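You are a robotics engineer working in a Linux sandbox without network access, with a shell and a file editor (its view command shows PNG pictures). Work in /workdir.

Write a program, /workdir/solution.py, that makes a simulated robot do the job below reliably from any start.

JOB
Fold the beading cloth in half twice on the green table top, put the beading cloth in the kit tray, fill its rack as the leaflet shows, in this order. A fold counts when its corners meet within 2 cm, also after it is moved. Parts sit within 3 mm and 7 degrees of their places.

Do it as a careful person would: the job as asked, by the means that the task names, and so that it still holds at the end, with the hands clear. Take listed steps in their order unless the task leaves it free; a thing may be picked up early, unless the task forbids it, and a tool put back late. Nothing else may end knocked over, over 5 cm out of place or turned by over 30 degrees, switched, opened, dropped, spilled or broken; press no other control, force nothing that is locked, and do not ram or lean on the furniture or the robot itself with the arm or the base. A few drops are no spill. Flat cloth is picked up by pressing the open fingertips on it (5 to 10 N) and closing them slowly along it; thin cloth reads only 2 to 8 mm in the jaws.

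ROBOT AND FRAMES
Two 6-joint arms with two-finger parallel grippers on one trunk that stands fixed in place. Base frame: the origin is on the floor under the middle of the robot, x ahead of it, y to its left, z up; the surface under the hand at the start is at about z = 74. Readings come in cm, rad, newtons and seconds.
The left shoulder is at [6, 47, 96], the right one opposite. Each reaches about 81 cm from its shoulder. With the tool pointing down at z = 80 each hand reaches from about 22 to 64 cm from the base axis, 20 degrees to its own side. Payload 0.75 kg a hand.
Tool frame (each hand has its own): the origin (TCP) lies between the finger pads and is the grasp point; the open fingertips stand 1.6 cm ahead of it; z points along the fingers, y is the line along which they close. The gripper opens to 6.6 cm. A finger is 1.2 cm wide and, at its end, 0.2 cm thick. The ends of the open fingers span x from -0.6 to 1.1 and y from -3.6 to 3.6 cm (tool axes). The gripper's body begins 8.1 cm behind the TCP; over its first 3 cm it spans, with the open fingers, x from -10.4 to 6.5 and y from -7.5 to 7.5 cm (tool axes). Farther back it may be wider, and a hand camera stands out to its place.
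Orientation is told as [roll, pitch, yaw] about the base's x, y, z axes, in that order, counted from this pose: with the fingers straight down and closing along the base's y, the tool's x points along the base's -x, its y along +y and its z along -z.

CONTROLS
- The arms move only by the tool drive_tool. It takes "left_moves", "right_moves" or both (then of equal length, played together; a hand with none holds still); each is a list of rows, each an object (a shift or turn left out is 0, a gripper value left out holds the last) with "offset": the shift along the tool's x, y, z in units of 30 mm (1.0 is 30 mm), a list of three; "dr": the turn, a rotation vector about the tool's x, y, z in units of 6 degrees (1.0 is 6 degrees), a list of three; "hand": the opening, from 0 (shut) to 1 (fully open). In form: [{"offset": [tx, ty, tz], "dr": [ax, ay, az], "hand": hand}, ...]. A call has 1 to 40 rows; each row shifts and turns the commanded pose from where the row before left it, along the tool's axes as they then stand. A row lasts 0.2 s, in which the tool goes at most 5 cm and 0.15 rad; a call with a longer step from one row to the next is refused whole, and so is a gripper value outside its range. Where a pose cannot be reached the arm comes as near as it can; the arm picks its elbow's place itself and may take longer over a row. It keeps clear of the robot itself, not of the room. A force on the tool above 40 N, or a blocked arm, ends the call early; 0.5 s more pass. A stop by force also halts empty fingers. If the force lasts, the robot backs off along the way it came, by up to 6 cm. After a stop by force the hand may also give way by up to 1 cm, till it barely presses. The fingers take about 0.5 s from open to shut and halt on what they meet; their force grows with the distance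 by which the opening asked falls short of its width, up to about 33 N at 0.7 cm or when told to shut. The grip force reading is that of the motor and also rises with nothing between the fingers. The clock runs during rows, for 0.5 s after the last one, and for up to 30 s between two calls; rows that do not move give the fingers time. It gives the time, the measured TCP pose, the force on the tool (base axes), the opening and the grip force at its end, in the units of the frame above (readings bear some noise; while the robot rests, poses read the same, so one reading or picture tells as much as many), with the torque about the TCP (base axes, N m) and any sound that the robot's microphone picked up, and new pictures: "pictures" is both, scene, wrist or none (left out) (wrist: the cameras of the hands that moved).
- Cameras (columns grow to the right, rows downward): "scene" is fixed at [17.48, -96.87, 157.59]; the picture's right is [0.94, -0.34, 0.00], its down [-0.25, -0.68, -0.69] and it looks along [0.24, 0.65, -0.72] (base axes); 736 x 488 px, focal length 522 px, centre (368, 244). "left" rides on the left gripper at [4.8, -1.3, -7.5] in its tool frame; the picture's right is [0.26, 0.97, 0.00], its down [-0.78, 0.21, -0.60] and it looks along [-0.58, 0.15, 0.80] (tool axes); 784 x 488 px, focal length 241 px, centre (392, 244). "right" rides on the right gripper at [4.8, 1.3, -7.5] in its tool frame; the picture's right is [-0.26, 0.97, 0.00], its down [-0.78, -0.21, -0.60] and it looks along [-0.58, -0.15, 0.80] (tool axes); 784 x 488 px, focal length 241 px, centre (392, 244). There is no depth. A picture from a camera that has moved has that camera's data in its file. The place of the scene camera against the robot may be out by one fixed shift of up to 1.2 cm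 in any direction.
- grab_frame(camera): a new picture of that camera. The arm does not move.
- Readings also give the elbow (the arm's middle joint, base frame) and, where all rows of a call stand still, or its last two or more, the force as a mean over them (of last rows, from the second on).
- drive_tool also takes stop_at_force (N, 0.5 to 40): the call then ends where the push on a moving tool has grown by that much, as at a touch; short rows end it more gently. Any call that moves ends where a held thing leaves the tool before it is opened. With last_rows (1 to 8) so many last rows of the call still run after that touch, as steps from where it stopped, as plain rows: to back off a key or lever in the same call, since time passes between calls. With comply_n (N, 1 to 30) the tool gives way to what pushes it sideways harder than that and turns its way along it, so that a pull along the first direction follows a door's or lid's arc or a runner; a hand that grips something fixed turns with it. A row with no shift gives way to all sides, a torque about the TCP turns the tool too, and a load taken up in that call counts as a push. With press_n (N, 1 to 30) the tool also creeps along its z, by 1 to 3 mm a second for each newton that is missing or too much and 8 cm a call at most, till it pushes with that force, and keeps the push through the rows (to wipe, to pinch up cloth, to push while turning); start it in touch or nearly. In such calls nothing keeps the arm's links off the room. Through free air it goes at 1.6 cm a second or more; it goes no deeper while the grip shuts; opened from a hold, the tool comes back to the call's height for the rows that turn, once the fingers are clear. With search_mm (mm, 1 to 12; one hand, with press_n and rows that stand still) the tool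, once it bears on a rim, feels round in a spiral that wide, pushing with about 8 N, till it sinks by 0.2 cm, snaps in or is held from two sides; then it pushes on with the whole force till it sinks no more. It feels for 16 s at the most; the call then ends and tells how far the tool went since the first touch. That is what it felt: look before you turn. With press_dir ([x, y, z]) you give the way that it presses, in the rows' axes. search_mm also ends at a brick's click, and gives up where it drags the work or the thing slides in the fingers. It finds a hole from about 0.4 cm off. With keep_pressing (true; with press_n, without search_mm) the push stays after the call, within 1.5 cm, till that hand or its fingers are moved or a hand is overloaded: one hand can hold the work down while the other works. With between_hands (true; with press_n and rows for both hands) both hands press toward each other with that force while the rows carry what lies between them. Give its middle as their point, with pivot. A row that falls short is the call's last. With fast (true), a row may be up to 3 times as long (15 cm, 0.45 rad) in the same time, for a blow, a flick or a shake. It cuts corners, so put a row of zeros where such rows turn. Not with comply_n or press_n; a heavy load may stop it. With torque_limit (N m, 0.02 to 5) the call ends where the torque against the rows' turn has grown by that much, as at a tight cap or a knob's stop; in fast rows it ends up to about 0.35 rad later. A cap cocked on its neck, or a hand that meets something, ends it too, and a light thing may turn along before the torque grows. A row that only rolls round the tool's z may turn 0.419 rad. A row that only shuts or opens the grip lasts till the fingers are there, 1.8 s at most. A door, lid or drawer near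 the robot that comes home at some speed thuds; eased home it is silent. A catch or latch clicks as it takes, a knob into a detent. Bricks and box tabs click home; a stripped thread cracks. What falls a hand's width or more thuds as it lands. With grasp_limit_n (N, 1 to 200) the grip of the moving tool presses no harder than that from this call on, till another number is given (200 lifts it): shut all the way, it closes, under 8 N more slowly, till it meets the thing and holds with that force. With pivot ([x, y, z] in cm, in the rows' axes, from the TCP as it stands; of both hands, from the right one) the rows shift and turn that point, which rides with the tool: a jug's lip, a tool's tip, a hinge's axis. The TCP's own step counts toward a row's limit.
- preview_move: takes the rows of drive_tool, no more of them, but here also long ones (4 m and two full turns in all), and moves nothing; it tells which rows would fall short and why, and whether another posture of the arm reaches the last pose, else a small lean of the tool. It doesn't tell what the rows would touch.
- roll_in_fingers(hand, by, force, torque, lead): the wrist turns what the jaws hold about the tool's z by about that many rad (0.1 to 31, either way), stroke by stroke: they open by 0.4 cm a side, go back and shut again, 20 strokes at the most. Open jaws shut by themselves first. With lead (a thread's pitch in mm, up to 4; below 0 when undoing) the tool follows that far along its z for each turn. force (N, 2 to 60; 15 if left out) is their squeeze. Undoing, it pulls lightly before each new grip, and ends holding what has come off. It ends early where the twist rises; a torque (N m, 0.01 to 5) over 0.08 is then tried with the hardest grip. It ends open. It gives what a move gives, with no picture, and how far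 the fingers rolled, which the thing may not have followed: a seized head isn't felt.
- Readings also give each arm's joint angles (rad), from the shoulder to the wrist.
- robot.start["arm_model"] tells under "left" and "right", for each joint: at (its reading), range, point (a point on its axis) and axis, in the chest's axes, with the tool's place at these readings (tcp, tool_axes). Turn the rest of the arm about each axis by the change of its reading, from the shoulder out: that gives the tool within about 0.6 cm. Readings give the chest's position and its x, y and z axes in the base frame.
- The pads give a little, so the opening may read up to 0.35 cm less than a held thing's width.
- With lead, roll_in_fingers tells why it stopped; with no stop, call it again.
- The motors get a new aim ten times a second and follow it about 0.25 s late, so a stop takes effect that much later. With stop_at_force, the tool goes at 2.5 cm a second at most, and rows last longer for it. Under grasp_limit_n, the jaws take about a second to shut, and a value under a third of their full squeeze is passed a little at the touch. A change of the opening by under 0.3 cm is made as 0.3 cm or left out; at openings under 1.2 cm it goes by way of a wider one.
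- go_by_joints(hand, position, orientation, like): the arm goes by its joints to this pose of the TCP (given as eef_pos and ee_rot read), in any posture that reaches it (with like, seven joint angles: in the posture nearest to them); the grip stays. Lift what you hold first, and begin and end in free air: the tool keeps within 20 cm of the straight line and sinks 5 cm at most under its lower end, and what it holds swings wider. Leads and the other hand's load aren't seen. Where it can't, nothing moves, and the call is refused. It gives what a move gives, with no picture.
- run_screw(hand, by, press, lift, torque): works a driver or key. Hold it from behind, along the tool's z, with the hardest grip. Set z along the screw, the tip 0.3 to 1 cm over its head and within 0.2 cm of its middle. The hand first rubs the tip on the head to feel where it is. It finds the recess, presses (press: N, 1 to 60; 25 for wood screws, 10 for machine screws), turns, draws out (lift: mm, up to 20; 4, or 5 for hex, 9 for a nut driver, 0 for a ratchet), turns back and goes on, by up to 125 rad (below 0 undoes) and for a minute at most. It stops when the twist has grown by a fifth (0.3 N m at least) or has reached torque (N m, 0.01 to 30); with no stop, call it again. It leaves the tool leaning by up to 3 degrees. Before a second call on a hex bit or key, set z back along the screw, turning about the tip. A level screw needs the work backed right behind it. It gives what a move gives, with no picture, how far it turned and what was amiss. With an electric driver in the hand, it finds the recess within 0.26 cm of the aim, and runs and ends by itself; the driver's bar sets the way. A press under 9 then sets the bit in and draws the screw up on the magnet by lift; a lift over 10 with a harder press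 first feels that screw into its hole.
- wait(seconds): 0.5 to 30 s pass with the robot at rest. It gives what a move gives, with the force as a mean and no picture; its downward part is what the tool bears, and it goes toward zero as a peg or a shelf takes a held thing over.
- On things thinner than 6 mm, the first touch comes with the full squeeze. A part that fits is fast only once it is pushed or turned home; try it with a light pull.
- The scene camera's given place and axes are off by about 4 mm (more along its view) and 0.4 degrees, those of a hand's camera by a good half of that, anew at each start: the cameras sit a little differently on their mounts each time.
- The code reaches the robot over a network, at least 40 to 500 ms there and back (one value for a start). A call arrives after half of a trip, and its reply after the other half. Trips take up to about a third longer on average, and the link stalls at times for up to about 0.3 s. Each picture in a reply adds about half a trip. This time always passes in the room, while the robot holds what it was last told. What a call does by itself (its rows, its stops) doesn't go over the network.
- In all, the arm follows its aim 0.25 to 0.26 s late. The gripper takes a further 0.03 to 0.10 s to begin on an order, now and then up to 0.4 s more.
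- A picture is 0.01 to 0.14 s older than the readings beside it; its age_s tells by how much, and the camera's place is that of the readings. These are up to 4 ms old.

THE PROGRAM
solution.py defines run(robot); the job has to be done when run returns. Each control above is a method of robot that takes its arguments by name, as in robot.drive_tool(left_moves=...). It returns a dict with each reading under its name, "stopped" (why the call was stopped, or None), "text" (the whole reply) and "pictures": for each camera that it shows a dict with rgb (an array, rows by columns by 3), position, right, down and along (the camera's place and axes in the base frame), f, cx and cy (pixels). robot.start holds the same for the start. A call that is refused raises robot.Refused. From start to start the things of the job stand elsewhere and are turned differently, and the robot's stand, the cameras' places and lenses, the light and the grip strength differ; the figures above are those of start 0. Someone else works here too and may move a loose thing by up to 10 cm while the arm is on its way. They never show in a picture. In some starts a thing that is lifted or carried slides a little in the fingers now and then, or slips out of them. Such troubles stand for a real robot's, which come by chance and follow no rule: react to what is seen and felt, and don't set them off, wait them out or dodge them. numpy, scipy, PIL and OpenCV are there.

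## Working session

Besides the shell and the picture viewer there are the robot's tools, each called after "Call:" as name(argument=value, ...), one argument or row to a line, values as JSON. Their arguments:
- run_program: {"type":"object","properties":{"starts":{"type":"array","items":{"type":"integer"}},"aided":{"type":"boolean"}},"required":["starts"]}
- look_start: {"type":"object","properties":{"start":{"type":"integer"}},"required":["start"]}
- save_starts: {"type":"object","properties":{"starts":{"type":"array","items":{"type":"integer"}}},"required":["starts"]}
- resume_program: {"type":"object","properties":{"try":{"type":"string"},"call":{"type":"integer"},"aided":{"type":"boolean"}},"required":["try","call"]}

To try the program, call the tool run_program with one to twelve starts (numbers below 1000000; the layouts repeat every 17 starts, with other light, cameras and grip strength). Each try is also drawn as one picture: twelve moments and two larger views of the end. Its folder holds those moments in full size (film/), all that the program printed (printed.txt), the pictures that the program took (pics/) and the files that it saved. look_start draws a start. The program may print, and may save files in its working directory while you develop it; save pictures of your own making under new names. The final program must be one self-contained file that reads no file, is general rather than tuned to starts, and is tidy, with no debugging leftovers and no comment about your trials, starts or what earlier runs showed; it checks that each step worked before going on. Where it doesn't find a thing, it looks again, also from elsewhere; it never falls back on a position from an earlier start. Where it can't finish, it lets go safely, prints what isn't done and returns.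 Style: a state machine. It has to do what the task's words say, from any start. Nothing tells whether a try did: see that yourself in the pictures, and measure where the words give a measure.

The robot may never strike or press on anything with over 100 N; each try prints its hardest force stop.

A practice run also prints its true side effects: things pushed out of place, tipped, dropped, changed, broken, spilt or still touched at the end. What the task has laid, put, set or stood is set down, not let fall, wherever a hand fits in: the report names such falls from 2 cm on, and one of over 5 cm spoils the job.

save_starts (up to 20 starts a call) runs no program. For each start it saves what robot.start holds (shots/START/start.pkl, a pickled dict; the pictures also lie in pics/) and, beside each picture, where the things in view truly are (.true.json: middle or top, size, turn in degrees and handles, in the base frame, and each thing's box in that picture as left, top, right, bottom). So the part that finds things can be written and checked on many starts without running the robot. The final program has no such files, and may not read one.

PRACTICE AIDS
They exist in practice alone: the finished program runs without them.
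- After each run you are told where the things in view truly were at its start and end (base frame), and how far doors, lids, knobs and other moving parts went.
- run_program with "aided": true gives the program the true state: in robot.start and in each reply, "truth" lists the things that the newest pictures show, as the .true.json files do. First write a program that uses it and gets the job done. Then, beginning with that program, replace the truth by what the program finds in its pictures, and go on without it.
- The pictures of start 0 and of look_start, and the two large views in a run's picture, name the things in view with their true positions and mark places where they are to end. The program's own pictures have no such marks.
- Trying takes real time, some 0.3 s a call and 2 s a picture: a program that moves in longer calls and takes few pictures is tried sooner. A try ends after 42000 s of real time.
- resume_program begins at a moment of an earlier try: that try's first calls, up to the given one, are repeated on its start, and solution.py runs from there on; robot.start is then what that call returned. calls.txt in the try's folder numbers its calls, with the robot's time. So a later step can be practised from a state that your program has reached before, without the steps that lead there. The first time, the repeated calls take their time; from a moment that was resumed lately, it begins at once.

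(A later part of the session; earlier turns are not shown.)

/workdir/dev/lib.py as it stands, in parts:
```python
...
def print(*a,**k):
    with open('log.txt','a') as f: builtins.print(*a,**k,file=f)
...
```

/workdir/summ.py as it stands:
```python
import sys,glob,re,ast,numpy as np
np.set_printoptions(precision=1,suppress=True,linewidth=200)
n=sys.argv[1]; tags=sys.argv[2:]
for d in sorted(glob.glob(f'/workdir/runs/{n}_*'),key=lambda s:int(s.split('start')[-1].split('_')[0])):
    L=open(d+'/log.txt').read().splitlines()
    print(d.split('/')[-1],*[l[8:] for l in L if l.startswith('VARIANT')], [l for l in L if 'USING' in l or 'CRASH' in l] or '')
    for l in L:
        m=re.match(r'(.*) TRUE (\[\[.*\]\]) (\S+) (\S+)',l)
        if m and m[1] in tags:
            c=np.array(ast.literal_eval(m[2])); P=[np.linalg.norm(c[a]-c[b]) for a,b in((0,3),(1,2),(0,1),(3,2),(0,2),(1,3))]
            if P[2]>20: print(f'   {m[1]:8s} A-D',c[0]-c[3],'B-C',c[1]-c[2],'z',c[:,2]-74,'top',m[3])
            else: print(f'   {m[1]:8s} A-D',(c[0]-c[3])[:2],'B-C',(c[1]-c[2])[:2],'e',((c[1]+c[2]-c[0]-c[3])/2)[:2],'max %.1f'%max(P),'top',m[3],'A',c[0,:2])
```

```bash
cd /workdir
python3 summ.py 023 down2 FOLD2 pinch3 END | cut -c1-110; for d in runs/023_*; do echo $(basename $d) $(grep -hE "^(NIP|USING|CRASH)" $d/log.txt | tr '\n' ' ') $(grep "^FOLD2" $d/log.txt | python3 -c "
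import sys,re,ast
l=sys.stdin.read(); c=ast.literal_eval(re.search(r'\[\[.*\]\]',l)[0]); print('zB %.1f zC %.1f'%(c[1][2]-74,c[2][2]-74))"); done
```

```text
023_start34 4 (5, 'v') ['USING TRUTH']
   down2    A-D [-0.3  0.8] B-C [-1.8  3.8] e [ 1.3 -4. ] max 6.9 top 78.6 A [27.3  3.8]
   FOLD2    A-D [-0.3  0.8] B-C [-0.4  0.4] e [0.2 0.7] max 1.5 top 77.3 A [27.3  3.8]
   pinch3   A-D [-0.4  0.8] B-C [-0.3  0.8] e [ 0.4 -0.1] max 1.6 top 78.6 A [27.9  4.7]
   END      A-D [-0.6  0.3] B-C [-0.4  1.4] e [ 0.4 -0.8] max 2.3 top 77.9 A [ 40.8 -28.7]
023_start35 7 (5, 'u') ['USING TRUTH']
   down2    A-D [-0.2  1. ] B-C [-1.7  4.3] e [ 1.2 -4.2] max 7.4 top 78.6 A [28.3  4.5]
   FOLD2    A-D [-0.2  1. ] B-C [-0.2  0.5] e [0.5 0.8] max 1.6 top 77.3 A [28.3  4.5]
   pinch3   A-D [-0.2  1. ] B-C [-0.1  0.5] e [0.5 0.8] max 1.7 top 77.4 A [28.7  4.5]
   END      A-D [0.2 0. ] B-C [0.  0.5] e [1.  0.2] max 1.6 top 77.8 A [ 43.4 -26.8]
023_start36 9 (3, 'v') ['USING TRUTH']
   down2    A-D [-0.6  0.9] B-C [-0.5  1.3] e [ 0.5 -4.1] max 6.0 top 78.7 A [25.8  4.6]
   FOLD2    A-D [-0.6  0.9] B-C [-0.1  0.9] e [0.5 0.1] max 1.8 top 77.5 A [25.8  4.6]
   pinch3   A-D [-0.6  0.9] B-C [-0.3  1.2] e [ 0.7 -0.2] max 2.2 top 78.2 A [26.  5.]
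   END      A-D [-0.6  0.5] B-C [-0.6  1.5] e [ 1.  -0.7] max 2.7 top 78.4 A [ 36.6 -23.1]
023_start37 5 (8, 'v') ['USING TRUTH']
   down2    A-D [-0.4  0.8] B-C [-2.6  6.5] e [ 1.6 -4.5] max 8.8 top 78.7 A [28.   3.8]
   FOLD2    A-D [-0.4  0.8] B-C [-0.2  0.2] e [0.4 0.2] max 0.9 top 77.5 A [28.   3.8]
   pinch3   A-D [-0.4  0.8] B-C [-0.1  0.5] e [ 0.6 -0.4] max 1.3 top 78.7 A [28.1  4.3]
   END      A-D [-0.6  0.3] B-C [0.4 1. ] e [ 0.1 -1. ] max 1.6 top 77.5 A [ 40.  -29.2]
023_start38 0 (3, 'u') ['USING TRUTH']
   down2    A-D [-0.2  1. ] B-C [-0.8  1.8] e [ 0.3 -3.9] max 5.5 top 78.5 A [27.1  4.5]
   FOLD2    A-D [-0.2  0.9] B-C [-0.1  0.4] e [0.2 0.5] max 1.4 top 78.2 A [27.1  4.4]
   pinch3   A-D [-0.3  1. ] B-C [-0.1  0.5] e [0.2 0.2] max 1.1 top 77.7 A [26.6  3.2]
   END      A-D [-0.4  0.4] B-C [0.  1.5] e [ 0.2 -0.9] max 2.3 top 78.6 A [ 42.8 -27. ]
023_start39 10 (5, 'v') ['USING TRUTH']
   down2    A-D [-0.3  0.8] B-C [-1.5  3.9] e [ 0.8 -3.8] max 6.5 top 78.3 A [27.8  3.9]
   FOLD2    A-D [-0.2  0.8] B-C [-0.3  0.3] e [0.1 0.4] max 1.4 top 77.2 A [27.9  3.9]
   pinch3   A-D [-0.3  0.9] B-C [-0.4  0.8] e [ 0.3 -0.2] max 1.7 top 78.4 A [28.4  4.6]
   END      A-D [-0.4  0.3] B-C [-0.3  1.2] e [ 0.1 -1. ] max 2.2 top 77.6 A [ 41.3 -28.6]
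023_start40 1 (5, 'u') ['USING TRUTH']
   down2    A-D [-0.4  0.9] B-C [-1.5  3.8] e [ 1.  -4.2] max 6.9 top 78.6 A [32.3  3.9]
   FOLD2    A-D [-0.4  0.9] B-C [-0.2  0.3] e [0.5 0.2] max 1.2 top 77.3 A [32.3  3.9]
   pinch3   A-D [-0.6  0.8] B-C [-0.6  0.3] e [0.6 0.2] max 1.5 top 77.5 A [31.5  2.7]
   END      A-D [-0.5  0.6] B-C [0.  1.6] e [ 0.4 -0.7] max 2.1 top 77.6 A [ 46.5 -22.4]
023_start44 11 (8, 'v') ['USING TRUTH']
   down2    A-D [-0.4  0.9] B-C [-2.1  3. ] e [ 1.2 -6.1] max 8.5 top 78.7 A [32.8  9.1]
   FOLD2    A-D [-0.4  0.9] B-C [-0.4  0. ] e [0.3 1.5] max 2.1 top 77.5 A [32.4 11.4]
   pinch3   A-D [-0.5  0.9] B-C [-0.4  0.3] e [0.4 1.3] max 1.9 top 77.8 A [33.3 11.5]
   END      A-D [-0.3 -0.1] B-C [-0.3  0.3] e [0.4 0.6] max 1.0 top 77.6 A [ 46.7 -20. ]
023_start45 8 (8, 'u') ['USING TRUTH']
   down2    A-D [-0.5  0.7] B-C [-2.7  7. ] e [ 1.4 -4.4] max 8.8 top 78.5 A [33.   4.8]
   FOLD2    A-D [-0.6  0.7] B-C [-0.4  0.2] e [-0.1  3.4] max 3.8 top 77.6 A [32.6  5.8]
   pinch3   A-D [-0.8  0.7] B-C [-0.4  0.1] e [-0.9  3.2] max 3.9 top 77.5 A [31.9  3.5]
   END      A-D [-0.6  0.6] B-C [0.8 3.3] e [-0.7  1.4] max 3.4 top 77.3 A [ 45.1 -27.7]
023_start46 6 (3, 'u') ['USING TRUTH']
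   down2    A-D [-0.5  0.8] B-C [-0.9  0.9] e [ 0.5 -5.5] max 7.0 top 78.6 A [27.8  4.5]
   FOLD2    A-D [-0.5  0.8] B-C [0.1 0.7] e [ 0.6 -0.1] max 1.4 top 77.8 A [27.8  4.6]
   pinch3   A-D [-0.5  0.8] B-C [-0.1  0.7] e [ 0.7 -0.2] max 1.6 top 77.5 A [27.2  3.7]
   END      A-D [-0.3  0. ] B-C [1.  2.9] e [ 0.2 -1.5] max 3.2 top 78.2 A [ 38.2 -29.1]
023_start47 2 (8, 'u') ['USING TRUTH']
   down2    A-D [-0.3  0.8] B-C [-2.1  6.3] e [ 1.5 -4.4] max 8.5 top 78.6 A [28.1  8.4]
   FOLD2    A-D [-0.3  0.8] B-C [-0.3  0.2] e [0.6 1.2] max 1.8 top 77.3 A [28.9 10.2]
   pinch3   A-D [-0.3  0.9] B-C [-0.2  0.2] e [0.5 1.4] max 1.9 top 78.0 A [28.9  9.4]
   END      A-D [-0.8 -0.1] B-C [0.  1.1] e [-0.3  0.2] max 1.1 top 77.9 A [ 39.3 -20.4]
023_start48 3 (3, 'v') ['USING TRUTH']
   down2    A-D [-0.4  0.7] B-C [-1.5  1.9] e [ 0.8 -5.4] max 7.0 top 78.7 A [26.9  4.5]
   FOLD2    A-D [-0.3  0.8] B-C [-0.2  0.6] e [ 0.4 -0.4] max 1.6 top 78.1 A [27.1  4.7]
   pinch3   A-D [-0.4  0.7] B-C [-0.2  1.3] e [ 0.4 -0.8] max 2.2 top 78.3 A [26.6  4.7]
   END      A-D [-0.3  0.7] B-C [1.1 3.7] e [-0.3 -2. ] max 4.5 top 78.5 A [ 41.6 -22.5]
023_start34 NIP out -0.83 z 0.00 r0 1.87 r1 1.86 mv 1.74 o 0.31 USING TRUTH NIP out -0.83 z 0.30 r0 9.02 r1 9.59 mv 1.50 o 0.37 zB 0.5 zC 1.2
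023_start35 NIP out -0.59 z 0.08 r0 1.71 r1 1.59 mv 1.82 o 0.28 USING TRUTH NIP out -0.77 z 0.28 r0 4.10 r1 4.39 mv 2.23 o 0.72 zB 0.5 zC 1.1
023_start36 NIP out -0.71 z 0.08 r0 2.50 r1 2.56 mv 2.00 o 0.38 USING TRUTH NIP out -0.98 z 0.35 r0 8.88 r1 9.52 mv 1.90 o 0.34 zB 0.6 zC 1.5
023_start37 NIP out -0.79 z 0.06 r0 1.91 r1 1.90 mv 1.86 o 0.46 USING TRUTH NIP out -0.90 z 0.40 r0 8.99 r1 9.67 mv 1.66 o 0.38 zB 0.4 zC 0.6
023_start38 NIP out -0.64 z 0.16 r0 2.46 r1 2.26 mv 1.81 o 0.30 USING TRUTH NIP out -0.85 z 0.44 r0 4.43 r1 4.40 mv 2.03 o 0.80 zB 0.7 zC 1.2
023_start39 NIP out -0.88 z 0.16 r0 1.52 r1 1.52 mv 1.85 o 0.38 USING TRUTH NIP out -0.77 z 0.46 r0 8.92 r1 9.47 mv 1.49 o 0.47 zB 0.4 zC 1.4
023_start40 NIP out -0.71 z -0.05 r0 2.14 r1 2.31 mv 1.86 o 0.43 USING TRUTH NIP out -0.76 z 0.21 r0 4.21 r1 4.50 mv 2.22 o 0.86 zB 0.5 zC 1.0
023_start44 NIP out -0.56 z 0.17 r0 2.40 r1 2.87 mv 1.85 o 0.29 USING TRUTH NIP out -0.91 z 0.46 r0 8.89 r1 10.11 mv 1.82 o 0.76 zB 0.3 zC 0.9
023_start45 NIP out -0.62 z 0.08 r0 2.17 r1 2.21 mv 1.64 o 0.31 USING TRUTH NIP out -0.77 z 0.23 r0 4.00 r1 4.14 mv 1.95 o 0.86 zB 0.1 zC 1.1
023_start46 NIP out -0.61 z 0.03 r0 1.90 r1 1.72 mv 1.72 o 0.28 USING TRUTH NIP out -0.75 z 0.22 r0 3.37 r1 3.36 mv 2.11 o 1.04 zB 0.5 zC 1.0
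023_start47 NIP out -0.58 z 0.11 r0 2.18 r1 2.37 mv 2.02 o 0.26 USING TRUTH NIP out -0.63 z 0.23 r0 4.34 r1 4.87 mv 2.34 o 0.78 zB 0.4 zC 0.6
023_start48 NIP out -0.56 z 0.06 r0 1.86 r1 1.43 mv 1.67 o 0.29 USING TRUTH NIP out -0.77 z 0.27 r0 9.09 r1 9.67 mv 1.46 o 0.67 zB 0.6 zC 1.2
```

```bash
cd /workdir; ls; wc -l src/*.py dev/*.py e16.py f1.py
```

```text
F.pkl
build.py
count
crop.py
dev
e1.py
e10.py
e11.py
e12.py
e13.py
e14.py
e15.py
e16.py
e2.py
e3.py
e4.py
e5.py
e6.py
e7.py
e8.py
e9.py
f1.py
g.sh
last.sh
mont.py
pick.py
pics
poses.pkl
runs
shots
solution.py
src
start0
summ.py
t1.py
t10.py
t11.py
t12.py
t13.py
t2.py
t3.py
t4.py
t5.py
t6.py
t7.py
t8.py
t9.py
tab.py
v
vars
world.pkl
  163 src/a_base.py
  129 src/b_view.py
  217 src/c_world.py
  134 src/d_rig.py
   53 src/e_cloth.py
   59 dev/exp.py
   60 dev/lib.py
   27 dev/load.py
   12 dev/plot.py
   30 dev/vis.py
  100 e16.py
   53 f1.py
 1037 total
```

```bash
cd /workdir; cat src/a_base.py src/b_view.py
```

```text
"""Fold the beading cloth twice, lay it in the kit tray and fill the tray's rack.

The arms' readings are several degrees off, so each hand calibrates itself on
the edges of the table and the tray, and every grasp and insertion is guided
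by the hand's own camera.  Lengths are in cm and in the base frame.
"""
import cv2
import numpy as np
from scipy.optimize import least_squares
from scipy.spatial.transform import Rotation
import pickle, time  #DBG
T0 = time.time()  #DBG
np.set_printoptions(precision=2, suppress=True, linewidth=170)  #DBG
def dbg(*a):  #DBG
    with open("log.txt", "a") as f:  #DBG
        print(*a, file=f)  #DBG

# ---------------------------------------------------------------- the robot

SIDES = ("left", "right")
SIGN = {"left": 1.0, "right": -1.0}
UP = np.array([0.0, 0.0, 1.0])
POINTING_DOWN = np.diag([-1.0, 1.0, -1.0])
UPPER_ARM, FOREARM, HAND = 30.58, 30.0, 19.97
JAW = 6.6  # widest opening
TIP = 1.65  # fingertips ahead of the TCP

# The right hand's camera in its tool frame; the left one is its mirror image.
CAMERA_AT = np.array([4.76, 1.27, -7.52])
CAMERA_AXES = np.array([[-0.2555, 0.9668, 0.0], [-0.7756, -0.205, -0.597], [-0.5772, -0.1525, 0.8022]]).T

# The +y finger of a shut hand: its straight edges, and two hulls that cover it.
FINGER_EDGES = np.array([[[0.764, 0.063, 1.730], [1.310, 1.359, -1.068]],
                         [[-0.189, 0.012, 1.559], [-2.084, 0.532, -3.722]]])
FINGER_HULLS = (np.array([[0.76, 0.06, 1.75], [-0.19, 0.0, 1.58], [1.9, 2.5, -3.9], [-2.55, 0.6, -5.7],
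                          [-2.0, 0.9, -6.0], [1.9, 0.6, -4.5], [-1.9, 2.4, -3.9]]),
                np.array([[2.3, 2.9, -4.2], [2.4, 1.9, -4.25], [2.95, 2.2, -5.07], [2.86, 2.5, -5.3],
                          [2.6, 2.65, -5.7], [2.1, 2.65, -7.0], [-2.0, 0.9, -6.0], [-2.0, 0.9, -9.0],
                          [-2.0, 2.9, -4.2]]))

# --------------------------------------------------------------- the things

TABLE_Z = 74.0
TABLE_HALF = np.array([30.0, 60.0])

# The tray's frame starts at the middle of the rack's outer edge, x into the tray.
TRAY_LENGTH, TRAY_HALF, RACK_DEPTH = 32.0, 12.0, 8.0
RACK_Z, RIM_Z, TRAY_FLOOR_Z = TABLE_Z + 2.5, TABLE_Z + 2.1, TABLE_Z + 0.5
RACK_X = 3.52
HOLES = {"red tube": (9.91, 1.25), "green tube": (6.02, 1.25), "blue tube": (2.14, 1.25),
         "needle case": (-1.55, 0.83), "wax": (-9.49, 1.79)}  # y and radius
#PARTS


class Trouble(Exception):
    """A step did not work out and the job cannot go on."""


# ----------------------------------------------------------------- geometry

def norm(v):
    return np.linalg.norm(v, axis=-1)


def unit(v):
    v = np.asarray(v, float)
    return v / np.maximum(norm(v), 1e-9)[..., None]


def turn(vector):
    return Rotation.from_rotvec(vector).as_matrix()


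def turn_between(a, b):
    """Rotation vector, in the outer frame, that takes orientation a to b."""
    return Rotation.from_matrix(b @ a.T).as_rotvec()


def heading(v):
    return float(np.arctan2(v[1], v[0]))


def toward(angle):
    return np.array([np.cos(angle), np.sin(angle), 0.0])


def wrap(angle, period=2 * np.pi):
    return (angle + period / 2) % period - period / 2


def at_height(p, z):
    return np.array([p[0], p[1], z], float)


def attitude(yaw, lean=0.0, lean_to=0.0):
    """Tool axes with this yaw, the fingers leaning from straight down toward heading lean_to."""
    return turn(np.cross(toward(lean_to), UP) * lean) @ turn(UP * yaw) @ POINTING_DOWN


def circle(centre, radius, axis=UP, count=24):
    """Points and tangents of a circle that runs anticlockwise about its axis."""
    u = unit(np.cross([0.31, 0.95, 0.02], axis))
    v = np.cross(axis, u)
    a = np.linspace(0, 2 * np.pi, count, endpoint=False)[:, None]
    return centre + radius * (np.cos(a) * u + np.sin(a) * v), np.cos(a) * v - np.sin(a) * u


def segment(a, b, count):
    """Points and tangents along a straight edge."""
    a, b = np.asarray(a, float), np.asarray(b, float)
    t = (np.arange(count)[:, None] + 0.5) / count
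    return a + t * (b - a), np.tile(unit(b - a), (count, 1))


def from_frame(frame, points):
    """Points given in a frame (x, y, yaw) on the table, as seen in the base frame."""
    return np.asarray(points, float) @ turn(UP * frame[2]).T + [frame[0], frame[1], 0.0]


def into_frame(frame, points):
    return (np.asarray(points, float) - [frame[0], frame[1], 0.0]) @ turn(UP * frame[2])


def shoulder(side):
    return np.array([6.0, 47.0 * SIGN[side], 96.0])


def stretch(side, p, R):
    """Distance from shoulder to wrist that this tool pose needs."""
    return float(norm(p - R[:, 2] * HAND - shoulder(side)))


def arm_joints(side, p, R):
    """Axes and places of the six joints for a tool pose."""
    base, wrist = shoulder(side), p - R[:, 2] * HAND
    across = unit(np.cross(UP, wrist - base))
    span = min(stretch(side, p, R), UPPER_ARM + FOREARM - 0.01)
    rise = np.arccos((UPPER_ARM ** 2 + span ** 2 - FOREARM ** 2) / (2 * UPPER_ARM * span))
    elbow = base + UPPER_ARM * turn(-across * rise) @ unit(wrist - base)
    forearm = unit(wrist - elbow)
    axes = [UP, across, across, forearm, unit(np.cross(forearm, R[:, 2])), R[:, 2]]
    return np.array(axes), np.array([base, base, elbow, wrist, wrist, wrist])


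def project(points, centre, axes, lens):
    q = (np.asarray(points, float) - centre) @ axes
    return q[..., :2] / np.maximum(q[..., 2:], 0.3) * lens[0] + lens[1:]


def robust_fit(misfit, x, mean, precision, scale, rounds=4):
    """Gauss-Newton on misfit(x) with Cauchy weights and a Gaussian prior.

    Returns x and the information that the misfits alone hold about it.
    """
    information = np.zeros_like(precision)
    for _ in range(rounds):
        e = misfit(x)
        J = np.array([misfit(x + d) - e for d in np.eye(len(x)) * 1e-5]).T / 1e-5
        w = 1.0 / (scale ** 2 + e ** 2)
        information = J.T @ (J * w[:, None])
        x = x - np.linalg.solve(information + precision, J.T @ (e * w) + precision @ (x - mean))
    return x, information


# ----------------------------------------------------------------- pictures

def sample(image, uv):
    """Bilinear samples of an image at an array of pixel positions."""
    uv = np.asarray(uv, np.float32)
    flat = uv.reshape(uv.shape[0], -1, 2)
    out = cv2.remap(image, flat[..., 0], flat[..., 1], cv2.INTER_LINEAR, borderMode=cv2.BORDER_REPLICATE)
    return out.reshape(uv.shape[:-1] + image.shape[2:])


def scan(image, uv, normal, reach):
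    """Find the steepest rise of an image along each normal, within reach pixels.

    For a colour image it is the steepest change.  Returns offsets and strengths.
    """
    reach = np.broadcast_to(reach, len(uv))[:, None]
    far = np.ceil(reach.max()) + 1.5
    s = np.arange(-far, far + 0.1, 0.5)
    along = normal[:, None, ::-1] * [-1, 1]
    line = uv[:, None] + normal[:, None] * s[None, :, None]
    profile = sum(sample(image, line + k * along) for k in (-1, 0, 1)) / 3
    rise, s = profile[:, 4:] - profile[:, :-4], s[2:-2]
    if rise.ndim == 3:
        rise = norm(rise)
    best = np.argmax(rise * (1 - 0.4 * (s / reach) ** 2) * (abs(s) <= reach), axis=1).clip(1, len(s) - 2)
    a, b, c = (rise[np.arange(len(uv)), best + k] for k in (-1, 0, 1))
    shift = np.clip(0.5 * (a - c) / np.minimum(a - 2 * b + c, -1e-6), -1, 1)
    return s[best] + 0.5 * shift, b * ((b >= a) & (b >= c))


class View:
    """A picture with its camera's pose and its colours measured against the table's green."""

    def __init__(self, picture, green=(-0.085, -0.2)):
        self.lens = np.array([picture["f"], picture["cx"] - 0.5, picture["cy"] - 0.5])
        self.centre = np.array(picture["position"], float)
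        self.axes = np.array([picture["right"], picture["down"], picture["along"]], float).T
        self.rgb = cv2.GaussianBlur(picture["rgb"].astype(np.float32), (0, 0), 0.7)
        log = np.log(self.rgb + 10)
        red, blue = log[..., 0] - log[..., 1], log[..., 2] - log[..., 1]
        for width in (0.1, 0.05):
            table = (abs(red - green[0]) < 0.7 * width) & (abs(blue - green[1]) < width) & (self.rgb[..., 1] > 70)
            if table.sum() > 3000:
                green = (float(np.median(red[table])), float(np.median(blue[table])))
        self.green = green
        self.level = float(np.median(self.rgb[..., 1][table])) if table.sum() > 3000 else 170.0
        self.red, self.blue, self.light = red - green[0], blue - green[1], log.mean(axis=2)
        self.tint = np.minimum(np.hypot(self.red, 0.7 * self.blue), 0.2)
        self.blind = np.zeros(red.shape, np.uint8)

    def pixel(self, points):
        return project(points, self.centre, self.axes, self.lens)

    def on_plane(self, uv, z):
        """Where the rays of these pixels meet the level plane at height z."""
        uv = np.asarray(uv, float)
        ray = np.concatenate([(uv - self.lens[1:]) / self.lens[0], np.ones(uv.shape[:-1] + (1,))], -1) @ self.axes.T
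        return self.centre + ray * (z - self.centre[2]) / np.minimum(ray[..., 2:], -1e-3)

    def open_at(self, uv):
        """Which pixels lie in the picture and clear of the fingers."""
        u, v = np.round(uv[..., 0]).astype(int), np.round(uv[..., 1]).astype(int)
        rows, columns = self.blind.shape
        inside = (u > 2) & (u < columns - 3) & (v > 2) & (v < rows - 3)
        return inside & (self.blind[v.clip(0, rows - 1), u.clip(0, columns - 1)] == 0)

    def sees(self, points):
        return self.open_at(self.pixel(points)) & ((points - self.centre) @ self.axes[:, 2] > 1.5)

    def edge_normals(self, points, tangents):
        """Pixels of edge points and the normals to their left in the picture."""
        uv = self.pixel(points)
        along = unit(self.pixel(points + 0.01 * tangents) - uv)
        return uv, along[:, ::-1] * [1, -1]

    def from_above(self, image, grid):
        """An image resampled at a grid of points, and where the grid is in sight."""
        return sample(image.astype(np.float32), self.pixel(grid)), self.sees(grid)

    def is_table(self):
        return (self.tint < 0.075) & (self.rgb[..., 1] > 0.25 * self.level)

    def is_cloth(self):
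        return (self.red > 0.36) & (self.blue < -0.2) & (self.red - self.blue > 0.75) & (self.red + self.blue < 0.55)

    def is_wood(self):
        return (self.red > 0.085) & (self.red < 0.4) & (self.blue < 0.08) & (self.rgb[..., 1] > 0.4 * self.level)


def level_grid(low, high, cell, z):
    """Points of a level grid, rows along x and columns along y."""
    x, y = np.meshgrid(np.arange(low[0], high[0], cell), np.arange(low[1], high[1], cell), indexing="ij")
    return np.stack([x, y, np.full(x.shape, z)], axis=-1)


def place_finger(points, opening, sign):
    return (points + [0.0, opening / 2, 0.0]) * [1.0, sign, 1.0]


def mounted_camera(side, error):
    """A hand camera's place and axes in the tool frame, given the error of its mount."""
    mirror = np.array([1.0, -SIGN[side], 1.0])
    axes = mirror[:, None] * CAMERA_AXES * [mirror[1], 1.0, 1.0]
    return CAMERA_AT * mirror + error[:3], turn(error[3:]) @ Rotation.from_matrix(axes).as_matrix()


def fit_mount(side, shots):
    """The error of a camera's mount, from the finger edges in (view, opening) pairs."""
    error = np.zeros(6)
    precision = np.diag(np.array([0.2, 0.2, 0.2, 0.003, 0.003, 0.003]) ** -2.0)
    for reach in (14, 9, 5, 3, 2):
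        found = []
        for view, opening in shots:
            view.centre, view.axes = mounted_camera(side, error)
            for sign in (1, -1):
                edges = place_finger(FINGER_EDGES, opening, sign)
                for a, b in (*edges, edges[:, 0]):
                    points, tangents = segment(a, b, int(3 + 4 * norm(b - a)))
                    uv, normal = view.edge_normals(points, tangents)
                    normal *= np.sign(normal[0] @ (uv[0] - view.pixel(edges.mean(axis=(0, 1)))))
                    offset, strength = scan(np.log(view.rgb.mean(axis=2) + 40), uv, normal, reach)
                    found.append(np.hstack([points, uv + normal * offset[:, None], normal])[strength > 0.15])
        points, uv, normal = np.split(np.vstack(found), [3, 5], axis=1)
        error, _ = robust_fit(
            lambda e: ((project(points, *mounted_camera(side, e), shots[0][0].lens) - uv) * normal).sum(axis=1),
            error, np.zeros(6), precision, reach / 4)
    return error
```

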